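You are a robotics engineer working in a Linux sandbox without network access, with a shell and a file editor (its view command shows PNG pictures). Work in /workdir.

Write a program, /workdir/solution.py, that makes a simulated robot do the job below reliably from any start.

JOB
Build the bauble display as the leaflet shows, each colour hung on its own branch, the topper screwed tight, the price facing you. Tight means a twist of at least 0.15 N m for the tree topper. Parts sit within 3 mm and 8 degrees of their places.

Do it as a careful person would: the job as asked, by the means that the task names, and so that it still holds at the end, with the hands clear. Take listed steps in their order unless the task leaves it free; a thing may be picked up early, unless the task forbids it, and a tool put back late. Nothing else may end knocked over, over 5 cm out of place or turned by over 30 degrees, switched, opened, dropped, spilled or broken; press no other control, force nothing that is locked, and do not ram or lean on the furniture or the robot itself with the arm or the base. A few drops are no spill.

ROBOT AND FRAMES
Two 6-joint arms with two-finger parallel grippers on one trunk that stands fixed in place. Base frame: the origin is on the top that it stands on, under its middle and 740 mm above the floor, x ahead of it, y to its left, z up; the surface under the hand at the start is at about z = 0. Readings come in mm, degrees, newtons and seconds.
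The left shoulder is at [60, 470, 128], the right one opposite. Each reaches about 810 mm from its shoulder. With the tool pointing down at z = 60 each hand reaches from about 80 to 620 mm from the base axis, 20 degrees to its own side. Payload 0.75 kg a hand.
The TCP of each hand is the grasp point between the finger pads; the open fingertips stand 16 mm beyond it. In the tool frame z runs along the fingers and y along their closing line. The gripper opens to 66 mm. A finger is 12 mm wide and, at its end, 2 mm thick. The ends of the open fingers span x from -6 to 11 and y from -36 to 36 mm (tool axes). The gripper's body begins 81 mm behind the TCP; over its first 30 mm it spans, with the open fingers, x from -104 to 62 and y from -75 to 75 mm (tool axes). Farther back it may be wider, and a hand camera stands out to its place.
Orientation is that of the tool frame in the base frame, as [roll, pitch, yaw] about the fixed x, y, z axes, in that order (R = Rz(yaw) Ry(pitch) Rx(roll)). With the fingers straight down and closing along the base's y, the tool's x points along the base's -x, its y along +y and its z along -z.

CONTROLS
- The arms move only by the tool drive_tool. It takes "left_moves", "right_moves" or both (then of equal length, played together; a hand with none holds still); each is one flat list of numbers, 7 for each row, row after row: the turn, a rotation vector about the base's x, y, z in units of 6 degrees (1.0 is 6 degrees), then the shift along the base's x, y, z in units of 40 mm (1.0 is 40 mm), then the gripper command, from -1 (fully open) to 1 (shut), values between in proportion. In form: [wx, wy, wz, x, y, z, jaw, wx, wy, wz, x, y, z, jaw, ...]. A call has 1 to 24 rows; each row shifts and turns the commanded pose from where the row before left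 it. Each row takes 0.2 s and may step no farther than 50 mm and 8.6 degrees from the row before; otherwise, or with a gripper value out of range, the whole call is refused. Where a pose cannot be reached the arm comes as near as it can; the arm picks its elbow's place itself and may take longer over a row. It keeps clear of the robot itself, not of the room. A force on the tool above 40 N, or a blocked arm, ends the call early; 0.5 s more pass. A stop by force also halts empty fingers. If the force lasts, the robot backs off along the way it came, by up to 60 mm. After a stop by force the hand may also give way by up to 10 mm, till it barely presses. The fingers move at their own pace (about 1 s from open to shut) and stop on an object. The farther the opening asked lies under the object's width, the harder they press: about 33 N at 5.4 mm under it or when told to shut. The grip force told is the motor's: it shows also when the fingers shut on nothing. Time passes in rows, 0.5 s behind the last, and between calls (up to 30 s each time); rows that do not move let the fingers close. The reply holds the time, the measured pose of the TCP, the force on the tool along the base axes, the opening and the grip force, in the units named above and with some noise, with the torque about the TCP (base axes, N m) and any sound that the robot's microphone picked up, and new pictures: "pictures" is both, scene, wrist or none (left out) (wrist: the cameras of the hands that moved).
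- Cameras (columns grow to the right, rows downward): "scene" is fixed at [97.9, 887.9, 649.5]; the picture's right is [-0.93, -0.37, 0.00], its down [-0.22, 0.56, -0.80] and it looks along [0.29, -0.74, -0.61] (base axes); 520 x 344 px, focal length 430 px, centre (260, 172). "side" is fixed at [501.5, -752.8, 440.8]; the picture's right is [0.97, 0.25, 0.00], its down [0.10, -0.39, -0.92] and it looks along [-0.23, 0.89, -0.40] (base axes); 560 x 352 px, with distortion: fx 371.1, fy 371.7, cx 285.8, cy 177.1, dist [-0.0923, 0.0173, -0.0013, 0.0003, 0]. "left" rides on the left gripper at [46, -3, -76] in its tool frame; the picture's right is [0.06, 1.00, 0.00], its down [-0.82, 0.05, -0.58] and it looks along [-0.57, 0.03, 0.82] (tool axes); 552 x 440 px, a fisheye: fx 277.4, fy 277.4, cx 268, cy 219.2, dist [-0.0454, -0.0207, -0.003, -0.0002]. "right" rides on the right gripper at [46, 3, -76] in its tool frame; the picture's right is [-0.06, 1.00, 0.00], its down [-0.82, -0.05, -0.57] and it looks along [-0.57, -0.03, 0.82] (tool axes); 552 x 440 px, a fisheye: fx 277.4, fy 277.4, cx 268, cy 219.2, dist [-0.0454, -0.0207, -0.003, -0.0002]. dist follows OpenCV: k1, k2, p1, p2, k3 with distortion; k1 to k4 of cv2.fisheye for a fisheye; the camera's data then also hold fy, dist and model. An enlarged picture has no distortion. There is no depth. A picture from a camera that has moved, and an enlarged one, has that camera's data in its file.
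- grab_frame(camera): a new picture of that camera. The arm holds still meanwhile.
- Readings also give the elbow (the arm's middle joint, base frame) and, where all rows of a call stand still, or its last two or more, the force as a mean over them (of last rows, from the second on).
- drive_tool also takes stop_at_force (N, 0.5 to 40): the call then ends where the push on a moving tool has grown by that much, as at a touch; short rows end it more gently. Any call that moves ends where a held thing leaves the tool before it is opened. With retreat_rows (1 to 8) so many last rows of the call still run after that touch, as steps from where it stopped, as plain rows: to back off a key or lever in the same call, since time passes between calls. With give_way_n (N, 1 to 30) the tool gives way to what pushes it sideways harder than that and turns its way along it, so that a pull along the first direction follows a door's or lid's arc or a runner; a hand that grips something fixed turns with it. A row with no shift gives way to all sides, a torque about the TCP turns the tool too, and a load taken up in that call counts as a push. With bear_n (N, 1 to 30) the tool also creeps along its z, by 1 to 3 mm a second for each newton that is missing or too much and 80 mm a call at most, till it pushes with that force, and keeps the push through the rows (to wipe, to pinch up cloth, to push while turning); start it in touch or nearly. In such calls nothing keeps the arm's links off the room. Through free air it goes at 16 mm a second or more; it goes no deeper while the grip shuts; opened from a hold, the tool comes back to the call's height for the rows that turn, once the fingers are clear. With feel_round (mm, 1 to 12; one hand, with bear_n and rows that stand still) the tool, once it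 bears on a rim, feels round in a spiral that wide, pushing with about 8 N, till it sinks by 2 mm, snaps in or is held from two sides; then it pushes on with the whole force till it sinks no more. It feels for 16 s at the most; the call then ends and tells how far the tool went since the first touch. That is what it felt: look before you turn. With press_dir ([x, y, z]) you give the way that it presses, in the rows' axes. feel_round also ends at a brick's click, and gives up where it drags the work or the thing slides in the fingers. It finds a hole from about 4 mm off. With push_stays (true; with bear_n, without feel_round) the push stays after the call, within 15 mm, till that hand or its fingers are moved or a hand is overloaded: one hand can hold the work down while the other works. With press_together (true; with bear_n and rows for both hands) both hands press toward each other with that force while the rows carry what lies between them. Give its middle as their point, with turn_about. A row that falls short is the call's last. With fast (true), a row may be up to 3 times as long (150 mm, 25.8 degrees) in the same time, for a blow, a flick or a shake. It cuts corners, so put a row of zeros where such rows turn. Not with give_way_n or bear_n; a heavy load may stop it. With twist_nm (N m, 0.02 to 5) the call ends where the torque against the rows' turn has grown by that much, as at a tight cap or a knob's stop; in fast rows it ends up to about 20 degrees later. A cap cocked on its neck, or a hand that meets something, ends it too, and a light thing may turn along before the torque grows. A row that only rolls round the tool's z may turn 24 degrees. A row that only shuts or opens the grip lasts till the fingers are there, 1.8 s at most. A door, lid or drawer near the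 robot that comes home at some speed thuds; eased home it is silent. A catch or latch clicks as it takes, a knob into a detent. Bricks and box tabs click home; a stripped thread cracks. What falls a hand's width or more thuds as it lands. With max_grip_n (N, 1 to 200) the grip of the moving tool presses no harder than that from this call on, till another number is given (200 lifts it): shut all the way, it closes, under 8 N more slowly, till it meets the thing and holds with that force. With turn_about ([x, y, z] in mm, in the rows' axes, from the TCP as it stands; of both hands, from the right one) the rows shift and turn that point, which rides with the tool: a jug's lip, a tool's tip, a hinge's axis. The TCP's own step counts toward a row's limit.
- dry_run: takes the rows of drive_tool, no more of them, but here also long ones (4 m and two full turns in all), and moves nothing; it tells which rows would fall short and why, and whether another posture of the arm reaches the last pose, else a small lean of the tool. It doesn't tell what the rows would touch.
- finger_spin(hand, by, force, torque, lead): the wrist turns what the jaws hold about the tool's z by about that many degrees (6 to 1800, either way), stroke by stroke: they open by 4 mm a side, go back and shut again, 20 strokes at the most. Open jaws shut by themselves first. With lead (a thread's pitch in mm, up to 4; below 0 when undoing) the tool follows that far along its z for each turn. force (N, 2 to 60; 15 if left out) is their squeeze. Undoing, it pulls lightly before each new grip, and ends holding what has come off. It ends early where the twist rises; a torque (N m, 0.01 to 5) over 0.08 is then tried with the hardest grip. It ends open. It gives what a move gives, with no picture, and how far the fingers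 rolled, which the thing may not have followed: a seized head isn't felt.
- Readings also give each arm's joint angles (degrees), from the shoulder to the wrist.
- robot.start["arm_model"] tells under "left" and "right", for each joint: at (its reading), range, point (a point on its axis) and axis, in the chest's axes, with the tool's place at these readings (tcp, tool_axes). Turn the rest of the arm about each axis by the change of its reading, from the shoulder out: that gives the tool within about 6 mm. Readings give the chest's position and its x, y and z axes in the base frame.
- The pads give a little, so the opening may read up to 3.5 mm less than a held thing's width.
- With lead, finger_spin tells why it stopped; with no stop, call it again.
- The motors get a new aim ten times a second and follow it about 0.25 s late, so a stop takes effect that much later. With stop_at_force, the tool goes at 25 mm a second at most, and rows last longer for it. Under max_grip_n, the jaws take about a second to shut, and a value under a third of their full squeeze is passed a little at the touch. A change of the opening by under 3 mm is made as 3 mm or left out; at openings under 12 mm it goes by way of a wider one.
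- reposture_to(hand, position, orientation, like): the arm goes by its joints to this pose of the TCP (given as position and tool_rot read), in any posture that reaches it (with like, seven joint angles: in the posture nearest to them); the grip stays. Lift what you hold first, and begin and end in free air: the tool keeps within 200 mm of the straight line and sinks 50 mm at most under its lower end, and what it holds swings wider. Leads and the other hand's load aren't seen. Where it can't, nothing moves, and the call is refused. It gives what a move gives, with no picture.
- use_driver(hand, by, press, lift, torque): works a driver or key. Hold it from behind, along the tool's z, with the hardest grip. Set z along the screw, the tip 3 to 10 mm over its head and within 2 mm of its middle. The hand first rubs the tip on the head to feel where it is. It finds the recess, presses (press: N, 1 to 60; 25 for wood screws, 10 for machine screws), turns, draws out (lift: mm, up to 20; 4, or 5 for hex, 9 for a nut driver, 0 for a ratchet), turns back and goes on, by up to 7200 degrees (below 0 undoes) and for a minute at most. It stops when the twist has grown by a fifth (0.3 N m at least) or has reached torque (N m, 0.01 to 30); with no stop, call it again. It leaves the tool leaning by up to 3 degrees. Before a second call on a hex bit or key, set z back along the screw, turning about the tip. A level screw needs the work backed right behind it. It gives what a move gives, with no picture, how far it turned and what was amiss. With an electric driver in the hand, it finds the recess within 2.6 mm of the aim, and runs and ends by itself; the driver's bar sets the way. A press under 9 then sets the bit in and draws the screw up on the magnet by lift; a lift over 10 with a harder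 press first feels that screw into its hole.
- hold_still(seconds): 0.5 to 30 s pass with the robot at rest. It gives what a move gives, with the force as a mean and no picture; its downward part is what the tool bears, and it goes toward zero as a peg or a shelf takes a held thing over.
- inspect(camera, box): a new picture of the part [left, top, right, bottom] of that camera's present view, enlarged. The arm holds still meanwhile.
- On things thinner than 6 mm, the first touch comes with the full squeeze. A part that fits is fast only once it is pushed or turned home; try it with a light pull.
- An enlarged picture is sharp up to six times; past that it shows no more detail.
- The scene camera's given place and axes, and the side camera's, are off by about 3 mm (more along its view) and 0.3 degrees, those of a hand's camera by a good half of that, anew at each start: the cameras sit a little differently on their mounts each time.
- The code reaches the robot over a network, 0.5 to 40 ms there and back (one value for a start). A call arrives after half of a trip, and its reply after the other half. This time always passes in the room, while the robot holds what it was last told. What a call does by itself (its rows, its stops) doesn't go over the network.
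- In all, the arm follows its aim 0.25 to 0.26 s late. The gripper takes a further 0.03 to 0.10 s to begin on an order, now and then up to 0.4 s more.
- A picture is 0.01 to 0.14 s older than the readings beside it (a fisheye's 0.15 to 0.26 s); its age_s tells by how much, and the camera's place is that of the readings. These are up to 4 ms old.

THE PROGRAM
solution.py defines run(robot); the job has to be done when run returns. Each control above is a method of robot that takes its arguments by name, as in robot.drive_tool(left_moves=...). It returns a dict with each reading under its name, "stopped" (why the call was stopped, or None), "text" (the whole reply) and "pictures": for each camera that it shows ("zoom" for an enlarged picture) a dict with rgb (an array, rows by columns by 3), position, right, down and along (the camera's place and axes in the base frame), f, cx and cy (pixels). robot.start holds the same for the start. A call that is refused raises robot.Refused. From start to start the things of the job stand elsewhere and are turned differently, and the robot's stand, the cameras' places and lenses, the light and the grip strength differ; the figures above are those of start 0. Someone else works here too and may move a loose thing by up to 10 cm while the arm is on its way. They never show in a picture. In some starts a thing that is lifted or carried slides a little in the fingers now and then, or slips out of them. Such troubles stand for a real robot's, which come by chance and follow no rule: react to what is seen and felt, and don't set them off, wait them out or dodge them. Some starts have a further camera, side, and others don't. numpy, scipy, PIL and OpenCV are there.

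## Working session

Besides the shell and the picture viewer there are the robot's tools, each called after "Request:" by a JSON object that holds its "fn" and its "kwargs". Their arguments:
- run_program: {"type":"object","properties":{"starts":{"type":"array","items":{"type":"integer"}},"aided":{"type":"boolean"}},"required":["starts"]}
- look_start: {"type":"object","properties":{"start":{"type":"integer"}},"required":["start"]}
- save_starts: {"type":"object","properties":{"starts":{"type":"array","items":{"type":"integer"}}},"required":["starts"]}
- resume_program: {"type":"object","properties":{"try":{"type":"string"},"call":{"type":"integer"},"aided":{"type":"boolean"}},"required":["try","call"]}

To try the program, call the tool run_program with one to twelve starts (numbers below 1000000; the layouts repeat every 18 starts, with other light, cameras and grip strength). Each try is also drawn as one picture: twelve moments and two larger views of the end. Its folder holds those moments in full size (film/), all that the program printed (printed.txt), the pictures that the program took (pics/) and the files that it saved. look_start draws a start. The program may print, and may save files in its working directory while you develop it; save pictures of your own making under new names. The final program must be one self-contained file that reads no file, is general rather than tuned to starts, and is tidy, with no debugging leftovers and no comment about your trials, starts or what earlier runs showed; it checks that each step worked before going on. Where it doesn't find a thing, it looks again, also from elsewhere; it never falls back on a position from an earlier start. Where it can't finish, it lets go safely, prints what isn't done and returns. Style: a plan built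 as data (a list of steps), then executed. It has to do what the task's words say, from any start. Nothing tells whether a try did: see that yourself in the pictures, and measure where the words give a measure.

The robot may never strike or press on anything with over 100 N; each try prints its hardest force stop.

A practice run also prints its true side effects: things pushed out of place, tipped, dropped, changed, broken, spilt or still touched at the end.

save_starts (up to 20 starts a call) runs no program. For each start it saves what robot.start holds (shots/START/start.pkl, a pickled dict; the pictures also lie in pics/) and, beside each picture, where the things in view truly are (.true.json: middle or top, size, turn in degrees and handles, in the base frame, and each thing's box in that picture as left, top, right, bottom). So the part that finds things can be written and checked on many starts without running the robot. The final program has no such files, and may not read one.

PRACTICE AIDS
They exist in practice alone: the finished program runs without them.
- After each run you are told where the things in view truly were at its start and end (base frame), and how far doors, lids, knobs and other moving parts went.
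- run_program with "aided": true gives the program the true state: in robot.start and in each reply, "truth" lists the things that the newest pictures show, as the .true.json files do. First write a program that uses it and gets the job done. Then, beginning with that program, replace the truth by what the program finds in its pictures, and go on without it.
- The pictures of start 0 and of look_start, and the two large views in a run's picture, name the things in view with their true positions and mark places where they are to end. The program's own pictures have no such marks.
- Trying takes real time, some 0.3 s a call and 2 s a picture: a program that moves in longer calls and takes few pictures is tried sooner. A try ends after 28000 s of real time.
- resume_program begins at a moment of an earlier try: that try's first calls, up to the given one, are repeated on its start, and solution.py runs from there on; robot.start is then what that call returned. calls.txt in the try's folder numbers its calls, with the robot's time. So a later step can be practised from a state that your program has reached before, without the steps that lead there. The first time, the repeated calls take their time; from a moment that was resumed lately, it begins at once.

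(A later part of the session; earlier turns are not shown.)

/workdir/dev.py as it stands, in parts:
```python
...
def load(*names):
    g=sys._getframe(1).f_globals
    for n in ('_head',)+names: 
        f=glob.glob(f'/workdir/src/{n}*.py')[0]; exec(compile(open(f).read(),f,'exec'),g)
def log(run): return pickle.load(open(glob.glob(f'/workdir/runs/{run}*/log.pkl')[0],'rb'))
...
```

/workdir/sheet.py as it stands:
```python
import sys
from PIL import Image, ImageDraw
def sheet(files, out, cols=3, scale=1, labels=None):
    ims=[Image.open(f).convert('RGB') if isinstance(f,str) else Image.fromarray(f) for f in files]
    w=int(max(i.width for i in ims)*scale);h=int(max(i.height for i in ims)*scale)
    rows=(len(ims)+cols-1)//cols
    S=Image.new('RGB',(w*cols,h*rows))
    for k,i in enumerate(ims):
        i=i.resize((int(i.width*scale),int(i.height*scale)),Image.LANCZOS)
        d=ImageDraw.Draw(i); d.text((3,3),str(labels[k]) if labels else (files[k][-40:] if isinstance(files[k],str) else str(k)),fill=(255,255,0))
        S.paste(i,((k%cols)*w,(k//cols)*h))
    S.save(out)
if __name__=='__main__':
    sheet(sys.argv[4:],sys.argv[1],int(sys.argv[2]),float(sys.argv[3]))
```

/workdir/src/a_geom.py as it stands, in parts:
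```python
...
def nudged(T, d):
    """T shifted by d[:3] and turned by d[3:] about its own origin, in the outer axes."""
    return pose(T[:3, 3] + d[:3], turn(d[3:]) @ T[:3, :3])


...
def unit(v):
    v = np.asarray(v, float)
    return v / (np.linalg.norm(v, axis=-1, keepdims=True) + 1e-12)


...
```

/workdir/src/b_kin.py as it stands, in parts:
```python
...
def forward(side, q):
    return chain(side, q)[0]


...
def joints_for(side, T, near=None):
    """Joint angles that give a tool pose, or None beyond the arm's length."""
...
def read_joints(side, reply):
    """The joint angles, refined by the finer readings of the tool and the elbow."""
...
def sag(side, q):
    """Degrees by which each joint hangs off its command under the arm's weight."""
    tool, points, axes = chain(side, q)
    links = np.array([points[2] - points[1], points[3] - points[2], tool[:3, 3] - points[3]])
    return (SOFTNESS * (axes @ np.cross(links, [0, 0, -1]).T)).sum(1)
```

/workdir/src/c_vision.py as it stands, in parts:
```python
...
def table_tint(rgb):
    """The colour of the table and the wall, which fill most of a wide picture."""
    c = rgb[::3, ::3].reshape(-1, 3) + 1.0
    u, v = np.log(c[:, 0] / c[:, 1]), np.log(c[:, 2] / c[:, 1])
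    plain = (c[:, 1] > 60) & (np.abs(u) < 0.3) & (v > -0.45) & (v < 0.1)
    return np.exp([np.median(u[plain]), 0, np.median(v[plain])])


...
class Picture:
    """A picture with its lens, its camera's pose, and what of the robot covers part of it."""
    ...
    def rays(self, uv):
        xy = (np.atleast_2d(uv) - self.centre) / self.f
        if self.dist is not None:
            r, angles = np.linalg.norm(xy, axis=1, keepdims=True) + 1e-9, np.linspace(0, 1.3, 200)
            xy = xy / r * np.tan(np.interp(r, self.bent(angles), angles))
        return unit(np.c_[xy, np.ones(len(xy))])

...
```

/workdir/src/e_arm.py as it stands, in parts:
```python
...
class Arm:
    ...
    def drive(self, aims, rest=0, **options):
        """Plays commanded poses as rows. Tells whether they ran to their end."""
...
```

View /workdir/v/a.png

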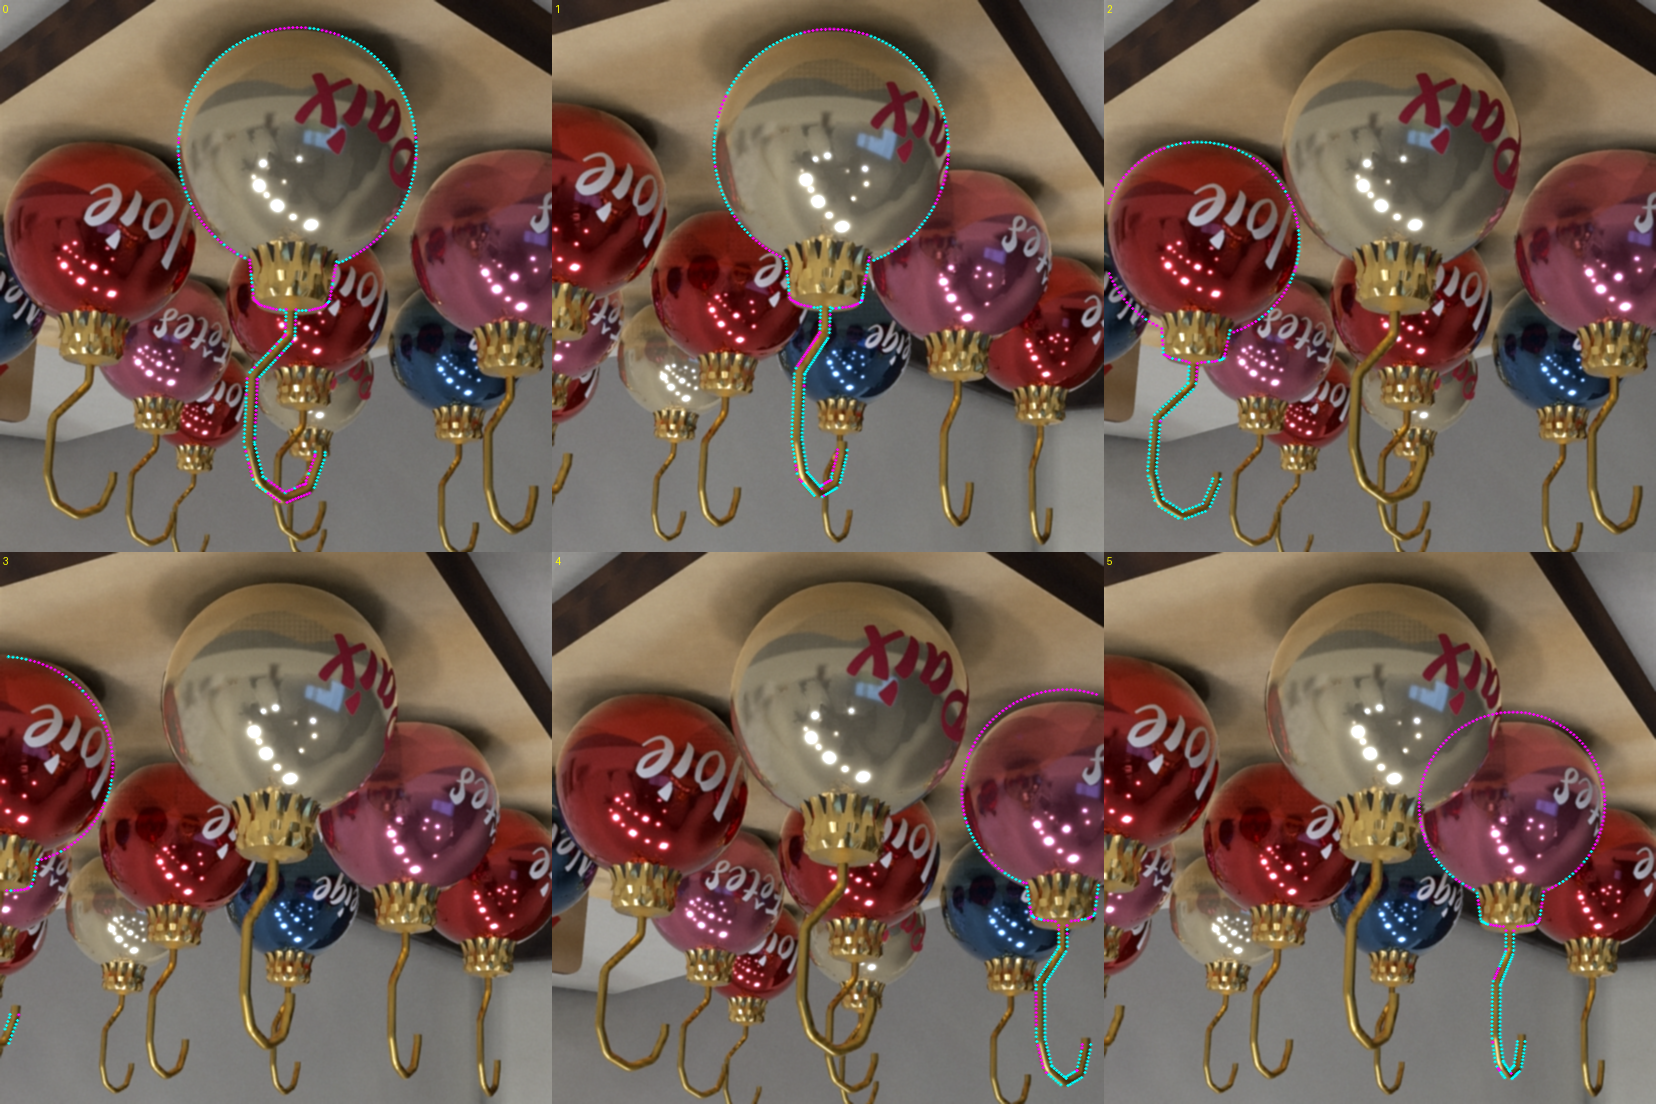

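```bash
cd /workdir && cat > t17.py <<'E'
from dev import *
load('a_','b_')
L=log('012'); s='left'
q=read_joints(s,L[0][2]); aim=forward(s,q-sag(s,q)); rows=[]
for n,k,r in L[1:]:
    if n!='drive_tool' or 'left_moves' not in k:
        if 'left_position' in r: q=read_joints(s,r)
        continue
    c0=joints_for(s,aim,q); q0=q
    M=np.array(k['left_moves']).reshape(-1,7)
    for m in M: aim=nudged(aim,np.r_[m[3:6]*40,m[:3]*6])
    q=read_joints(s,r); c=joints_for(s,aim,q)
    rows.append((len(M),c0-q0+sag(s,q0),c-c0,q-q0,c-q+sag(s,q)))
small=[x for x in rows if x[0]==1]
print(len(rows),len(small))
for j in range(6):
    A=np.array([(x[1][j],x[2][j],x[3][j],x[4][j]) for x in small]); drive=A[:,0]+A[:,1]
    big=np.array([(x[3][j],x[4][j]) for x in rows if abs(x[3][j])>0.25])
    print('joint',j,'after move + %.2f±%.2f  - %.2f±%.2f'%(big[big[:,0]>0,1].mean(),big[big[:,0]>0,1].std(),big[big[:,0]<0,1].mean(),big[big[:,0]<0,1].std()))
    e=np.quantile(drive,np.linspace(0,1,11))
    print('   '+' '.join('%.2f:%.2f±%.2f'%(drive[m].mean(),A[m,2].mean(),A[m,2].std()) for a,b in zip(e,e[1:]) for m in [(drive>=a)&(drive<=b)]))
E
python t17.py
```

```text
315 120
joint 0 after move + 0.51±0.26  - 0.33±0.36
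   0.12:-0.14±0.17 0.32:-0.02±0.11 0.40:0.01±0.05 0.46:0.03±0.11 0.52:-0.02±0.04 0.60:0.02±0.06 0.64:0.00±0.05 0.71:0.09±0.10 0.81:0.12±0.15 1.04:0.19±0.23
joint 1 after move + 0.67±0.16  - -0.76±0.20
   -0.96:-0.13±0.09 -0.89:-0.06±0.08 -0.82:-0.04±0.07 -0.75:-0.03±0.07 -0.70:-0.02±0.03 -0.64:-0.03±0.05 -0.56:-0.00±0.02 -0.42:-0.00±0.01 -0.13:0.00±0.01 0.56:0.00±0.02
joint 2 after move + 0.32±0.15  - -0.84±0.19
   -0.08:0.00±0.03 0.04:0.00±0.02 0.10:0.02±0.05 0.15:0.04±0.04 0.20:0.01±0.01 0.24:0.03±0.04 0.29:0.06±0.10 0.36:0.03±0.06 0.41:0.10±0.08 0.55:0.16±0.11
joint 3 after move + -0.34±0.30  - -0.62±0.22
   -1.11:-0.12±0.28 -0.85:-0.18±0.18 -0.75:-0.04±0.08 -0.67:-0.03±0.06 -0.59:-0.02±0.07 -0.51:-0.01±0.09 -0.42:-0.02±0.05 -0.37:0.01±0.03 -0.30:0.04±0.08 -0.09:0.20±0.23
joint 4 after move + 0.83±0.25  - 0.26±0.22
   0.10:-0.10±0.10 0.19:-0.08±0.08 0.25:-0.04±0.07 0.31:-0.03±0.09 0.35:-0.03±0.05 0.39:-0.00±0.03 0.45:-0.03±0.05 0.52:0.00±0.03 0.66:0.00±0.07 0.91:0.03±0.08
joint 5 after move + 0.61±0.29  - 0.31±0.28
   -0.00:-0.15±0.14 0.16:0.00±0.07 0.26:0.01±0.03 0.36:-0.02±0.20 0.43:-0.00±0.07 0.54:0.04±0.16 0.63:0.07±0.16 0.76:0.12±0.16 0.92:0.08±0.14 1.21:0.28±0.34
```

```bash
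cd /workdir && cat >> t17.py <<'E'
print()
for i,x in enumerate(rows):
    if i<75 and i%5==0 or 75<=i<100 or i%25==0: print(i,x[0],'dc',x[2],'dq',x[3],'res',x[4])
E
python t17.py | tail -n +15 | cut -c1-150; grep -c "" runs/012_start0/calls.txt; python - <<'E'
import sys; sys.path.insert(0,'/workdir')
from dev import *
L=log('012')
print([(i,[k for k in r if 'reach' in k]) for i,(n,k,r) in enumerate(L) if any('reach' in k for k in r) or r.get('stopped')])
E
```

```text
0 3 dc [ -0.     4.54 -15.71   0.    11.75   0.  ] dq [  0.     3.77 -14.81  -0.07  11.22  -0.01] res [-0.    0.79 -0.92  0.07  0.53  0.01]
5 6 dc [ 22.67  14.19 -36.14 -25.24  21.87  21.13] dq [ 22.32  13.73 -35.26 -24.51  21.47  21.  ] res [ 0.07  1.11 -1.12 -0.31  0.48 -0.04]
10 4 dc [ 1.01 -8.05  3.89 -9.95  0.11  9.24] dq [ 0.97 -7.88  3.94 -9.7  -0.28  9.09] res [ 0.11 -1.37  0.55 -0.47  0.11  0.58]
15 4 dc [  5.   -11.09   2.91   6.28   5.95   5.91] dq [ 5.25 -9.58  1.88  5.73  5.72  5.78] res [-0.1  -1.09  0.35  0.34  0.75  0.09]
20 1 dc [ 0.16  0.16 -0.09 -0.09  0.04  0.19] dq [ 0.22  0.01 -0.02 -0.06 -0.02  0.19] res [ 0.5  -0.32  0.04 -0.57  0.42  0.63]
25 3 dc [ 0.   -0.09  1.2  -0.31 -0.88  0.75] dq [-0.14 -0.03  0.59 -0.11 -0.72  0.57] res [ 0.52 -0.24  0.46 -0.67  0.18  0.52]
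30 1 dc [-0.14 -0.06  0.04  0.07 -0.07 -0.14] dq [-0.01 -0.02 -0.02  0.02  0.02  0.02] res [ 0.49 -0.81  0.35 -0.44  0.38  0.47]
35 3 dc [-0.   -0.13  1.6  -0.43 -1.66  0.94] dq [-0.11 -0.45  1.78 -0.46 -1.61  0.95] res [ 0.76 -0.59  0.22 -0.58  0.6   0.76]
40 1 dc [ 0.13  0.17 -0.09 -0.08  0.02  0.16] dq [ 0.12  0.04 -0.   -0.03 -0.01  0.06] res [ 0.63 -0.21 -0.25 -0.49  0.78  0.62]
45 1 dc [ 0.17  0.02 -0.01 -0.1   0.08  0.17] dq [ 0.58 -0.03  0.23 -0.97 -0.09  1.09] res [ 0.45 -0.81  0.36 -0.23  0.12  0.31]
50 9 dc [ 9.1   7.87 -6.2  -5.94  3.11 10.49] dq [ 9.01  6.48 -5.05 -6.21  2.56 11.1 ] res [ 0.44  0.61 -0.76 -0.25  0.77  0.02]
55 1 dc [-0.11  0.1  -0.06  0.04 -0.09 -0.07] dq [-0.17 -0.02 -0.02  0.03 -0.13 -0.09] res [ 0.24 -0.54  0.09 -0.33  0.31  0.07]
60 1 dc [ 0.23  0.12 -0.07 -0.15  0.07  0.25] dq [ 0.41 -0.01  0.02 -0.28  0.    0.56] res [ 0.43 -0.44  0.07 -0.52  0.36  0.11]
65 3 dc [ 0.   -0.11  1.22 -0.31 -0.96  0.62] dq [-0.02  0.04  0.97 -0.17 -0.77  0.52] res [ 0.59 -0.53  0.27 -0.66  0.31  0.43]
70 1 dc [-0.27 -0.03  0.01  0.14 -0.15 -0.25] dq [ 0.04  0.02  0.15 -0.12 -0.05  0.13] res [ 0.61 -0.7   0.24 -0.79  0.66  0.6 ]
75 3 dc [ 0.3  -1.85  2.59 -0.75 -1.74  1.21] dq [-0.39 -0.35  1.1   0.31 -1.23  0.01] res [ 1.04 -0.71  0.59 -1.18  0.26  1.63]
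76 1 dc [ 0.53  0.01 -0.01 -0.29  0.28  0.5 ] dq [ 0.6  -0.05  0.22 -0.41 -0.08  0.83] res [ 0.96 -0.64  0.37 -1.06  0.63  1.3 ]
77 1 dc [-0.16 -0.1   0.06  0.1  -0.05 -0.17] dq [ 0.07  0.   -0.01 -0.09  0.02  0.09] res [ 0.74 -0.74  0.44 -0.88  0.56  1.04]
78 1 dc [-0.2  -0.11  0.07  0.12 -0.07 -0.22] dq [0. 0. 0. 0. 0. 0.] res [ 0.54 -0.86  0.51 -0.75  0.49  0.82]
79 1 dc [-0.2  -0.11  0.07  0.12 -0.07 -0.22] dq [-0.02 -0.09  0.04 -0.06  0.05 -0.  ] res [ 0.36 -0.89  0.54 -0.57  0.37  0.6 ]
80 1 dc [-0.11 -0.01  0.01  0.06 -0.05 -0.1 ] dq [-0.35 -0.01  0.01  0.15 -0.02 -0.4 ] res [ 0.6  -0.88  0.54 -0.66  0.33  0.9 ]
81 3 dc [ 0.   -0.12  1.23 -0.32 -0.93  0.68] dq [-0.06 -0.1   1.24 -0.11 -0.85  0.59] res [ 0.66 -0.91  0.53 -0.88  0.26  0.99]
82 6 dc [ 6.66 -5.19  0.99 -1.64  6.49  4.65] dq [ 6.88 -5.41  1.35 -2.11  6.21  5.32] res [ 0.44 -0.8   0.15 -0.39  0.54  0.31]
83 3 dc [-0.   -0.21  1.65 -0.36 -1.68  0.81] dq [-0.51 -0.26  1.41 -0.01 -1.52  0.19] res [ 0.95 -0.75  0.4  -0.75  0.38  0.94]
84 1 dc [0.   0.   0.   0.67 0.09 0.  ] dq [ 0.04 -0.01  0.1   0.6  -0.06  0.18] res [ 0.91 -0.73  0.29 -0.67  0.53  0.76]
85 1 dc [-0.    0.    0.   -0.01  0.08 -0.  ] dq [-0.01 -0.01  0.01  0.02 -0.02 -0.01] res [ 0.92 -0.72  0.29 -0.7   0.63  0.76]
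86 1 dc [-0.    0.    0.   -0.02  0.09 -0.  ] dq [ 0.   -0.01  0.01 -0.01 -0.02  0.  ] res [ 0.92 -0.71  0.27 -0.71  0.73  0.76]
87 1 dc [-0.    0.    0.   -0.02  0.08 -0.  ] dq [-0.03 -0.03  0.1   0.02  0.05  0.12] res [ 0.95 -0.68  0.17 -0.75  0.77  0.64]
88 1 dc [-0.    0.    0.   -0.01 -0.07  0.  ] dq [0. 0. 0. 0. 0. 0.] res [ 0.95 -0.68  0.17 -0.76  0.7   0.64]
89 3 dc [ 0.   -0.16  1.24 -0.27 -0.89  0.67] dq [ 0.33  0.01  1.06 -0.42 -0.69  0.48] res [ 0.62 -0.86  0.35 -0.61  0.49  0.83]
90 9 dc [-11.3    5.95  -7.69   6.43   0.23 -12.88] dq [-10.97   4.5   -6.47   6.22  -0.09 -12.43] res [ 0.29  0.68 -0.87 -0.43  0.83  0.38]
91 2 dc [ 0.3  -1.9   2.62 -0.67 -1.77  1.08] dq [ 0.07 -0.59  1.6  -0.46 -1.49  0.84] res [ 0.52 -0.64  0.15 -0.63  0.56  0.62]
92 1 dc [-0.    0.    0.    0.07  0.2   0.  ] dq [-0.1  -0.06  0.11  0.04 -0.03  0.  ] res [ 0.62 -0.59  0.04 -0.6   0.78  0.61]
93 1 dc [ 0.    0.   -0.    0.18  0.05  0.  ] dq [0. 0. 0. 0. 0. 0.] res [ 0.62 -0.59  0.04 -0.42  0.83  0.61]
94 1 dc [-0.    0.   -0.    0.18  0.05 -0.  ] dq [-0.01  0.02  0.02  0.21 -0.06 -0.01] res [ 0.62 -0.61  0.02 -0.45  0.94  0.62]
95 1 dc [-0.    0.   -0.   -0.02  0.12 -0.  ] dq [-0.01 -0.15  0.05 -0.01  0.13  0.01] res [ 0.64 -0.46 -0.03 -0.47  0.93  0.62]
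96 1 dc [ 0.    0.    0.   -0.05 -0.22  0.  ] dq [ 0.04  0.03 -0.    0.02  0.21 -0.03] res [ 0.6  -0.49 -0.03 -0.54  0.51  0.65]
97 3 dc [ 0.   -0.16  1.25 -0.26 -0.96  0.58] dq [-0.   -0.01  0.87 -0.12 -0.76  0.49] res [ 0.6  -0.63  0.35 -0.68  0.31  0.74]
98 2 dc [ 0.18  2.91 -3.33 -1.21  1.32  0.45] dq [ 0.04  1.73 -2.33 -1.21  1.01  0.57] res [ 0.74  0.57 -0.65 -0.68  0.61  0.62]
99 3 dc [-0.   -1.86  2.59 -0.37 -1.77  0.74] dq [-0.02 -0.37  1.43 -0.12 -1.19  0.44] res [ 0.75 -0.92  0.51 -0.92  0.04  0.91]
100 1 dc [-0.    0.    0.    0.37  0.13 -0.  ] dq [ 0.17 -0.03  0.25 -0.17 -0.1   0.34] res [ 0.58 -0.89  0.26 -0.38  0.27  0.58]
125 1 dc [ 0.    0.    0.    0.18 -0.03  0.  ] dq [ 0.04 -0.24 -0.01  0.27 -0.1  -0.09] res [ 0.4  -0.51  0.08 -0.33  0.31  0.19]
150 2 dc [-0.05  0.06 -2.53  0.4   1.71 -0.9 ] dq [ 0.33  0.32 -1.69 -0.09  1.79 -0.21] res [ 0.45  0.53 -0.69 -0.56  0.79  0.54]
175 3 dc [ 0.   -1.74  2.51 -0.56 -1.71  1.39] dq [ 0.13 -0.22  1.24 -0.46 -0.94  1.17] res [ 0.39 -0.9   0.5  -0.67 -0.03  0.65]
200 2 dc [ 0.14  0.13 -2.57  0.68  1.74 -1.23] dq [ 0.07  0.03 -1.34  0.93  0.8  -1.5 ] res [ 0.55  0.7  -0.89 -0.6   1.06  0.56]
225 3 dc [-0.   -1.83  2.58 -0.4  -1.71  0.86] dq [ 0.05 -0.37  1.36 -0.1  -1.17  0.52] res [ 0.63 -0.68  0.32 -0.76  0.37  0.59]
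250 4 dc [ 3.19 -1.24 -4.45  1.58  7.26 -1.34] dq [ 3.35 -1.52 -3.2   1.16  6.74 -0.65] res [ 0.3  -0.45 -1.01 -0.16  0.84 -0.15]
275 2 dc [-0.   -1.82  2.56 -0.44 -1.69  0.91] dq [ 0.27 -0.2   1.24 -0.54 -1.01  1.12] res [ 0.53 -0.87  0.43 -0.76  0.15  0.64]
300 1 dc [ 0.03  0.11 -0.06 -0.03 -0.02  0.06] dq [ 0.01 -0.01  0.01  0.01 -0.04  0.  ] res [ 0.63 -0.47  0.16 -1.06  0.14  0.98]
359
[]
```

```bash
cd /workdir && cat > t18.py <<'E'
from dev import *
load('a_','b_','c_','d_')
import json
for k in range(18):
    S=pickle.load(open(f'shots/{k}/start.pkl','rb')); d=S['pictures']['scene']; p=Picture(d,table_tint(d['rgb']))
    u,v,l=p.features; m=((v>0.035)&(l>-0.1)).astype(np.uint8); m=cv2.morphologyEx(m,cv2.MORPH_CLOSE,np.ones((5,5),np.uint8)); m=cv2.morphologyEx(m,cv2.MORPH_OPEN,np.ones((5,5),np.uint8))
    n,lab,st,_=cv2.connectedComponentsWithStats(m); i=1+st[1:,4].argmax()
    h=cv2.convexHull(np.argwhere(lab==i)[:,::-1].astype(np.int32))[:,0].astype(float)
    bl=h[np.argmax(h@[-.3,1])]; tl=h[np.argmax(h@[-1,-.2])]; tr=h[np.argmax(h@[.3,-1])]
    o=p.camera[:3,3]; ray=lambda x:p.camera[:3,:3]@p.rays(x)[0]
    B=o-ray(bl)*o[2]/ray(bl)[2]
    def f(x):
        A=o+ray(tl)*x[0]; C=o+ray(tr)*x[1]; return [A[2]-C[2],(A-B)@unit(C-A)]
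    x=least_squares(f,[700,1000]).x; A=o+ray(tl)*x[0]; C=o+ray(tr)*x[1]
    b=[t for t in json.load(open(f'shots/{k}/pics/000_scene.true.json'))['things'] if t['name']=='marble base'][0]
    print(k,B.round(),A.round(),C.round(),'base',b['centre'][:2],b['yaw'])
E
python t18.py
```

```text
0 [548. 346.   0.] [697. 338. 258.] [675. -73. 258.] base [373.0, 154.0] -82.0
1 [ 550. -695.    0.] [ 487. -523.  119.] [ 853. -390.  119.] base [353.0, 125.0] -95.0
2 [542. -44.   0.] [540. -43.  18.] [727. 849.  18.] base [393.0, 161.0] -107.0
3 [751. 218.  -0.] [667.  49. 335.] [659.  53. 335.] base [390.0, 156.0] -105.0
4 [540. 338.   0.] [684. 333. 259.] [670. -60. 259.] base [418.0, 134.0] -90.0
5 [517. -36.   0.] [406. 153. 277.] [642. 292. 277.] base [382.0, 138.0] -85.0
6 [546. 376.   0.] [692. 368. 254.] [678. 107. 254.] base [402.0, 157.0] -81.0
7 [538. -53.   0.] [477. 223. 237.] [751. 283. 237.] base [366.0, 107.0] -83.0
8 [544. 305.   0.] [691. 297. 260.] [ 669. -109.  260.] base [395.0, 146.0] -78.0
9 [715. 195.   0.] [664. 110. 385.] [659. 113. 385.] base [356.0, 136.0] -94.0
10 [819.   2.   0.] [1458.  767.  -97.] [1482.  748.  -97.] base [368.0, 155.0] -84.0
11 [554. 313.   0.] [702. 307. 261.] [ 684. -111.  261.] base [350.0, 154.0] -104.0
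12 [ 541. -747.    0.] [ 514. -475.   88.] [ 822. -444.   88.] base [406.0, 134.0] -90.0
13 [556. 317.   0.] [715. 307. 252.] [ 689. -103.  252.] base [406.0, 141.0] -72.0
14 [516.  63.  -0.] [483. 228. 153.] [829. 298. 153.] base [359.0, 119.0] -90.0
15 [ 536. -784.    0.] [ 460. -503.   94.] [ 944. -372.   94.] base [388.0, 99.0] -90.0
16 [ 545. -162.    0.] [400. 121. 203.] [742. 297. 203.] base [375.0, 151.0] -128.0
17 [523. -60.   0.] [473. 207. 243.] [735. 256. 243.] base [386.0, 141.0] -93.0
```

```bash
cd /workdir && python sheet.py v/a.png 4 0.8 $(for k in 1 2 3 5 7 9 10 12 14 15 16 17; do echo shots/$k/pics/000_scene.png; done)
```

```text
(no output)
```

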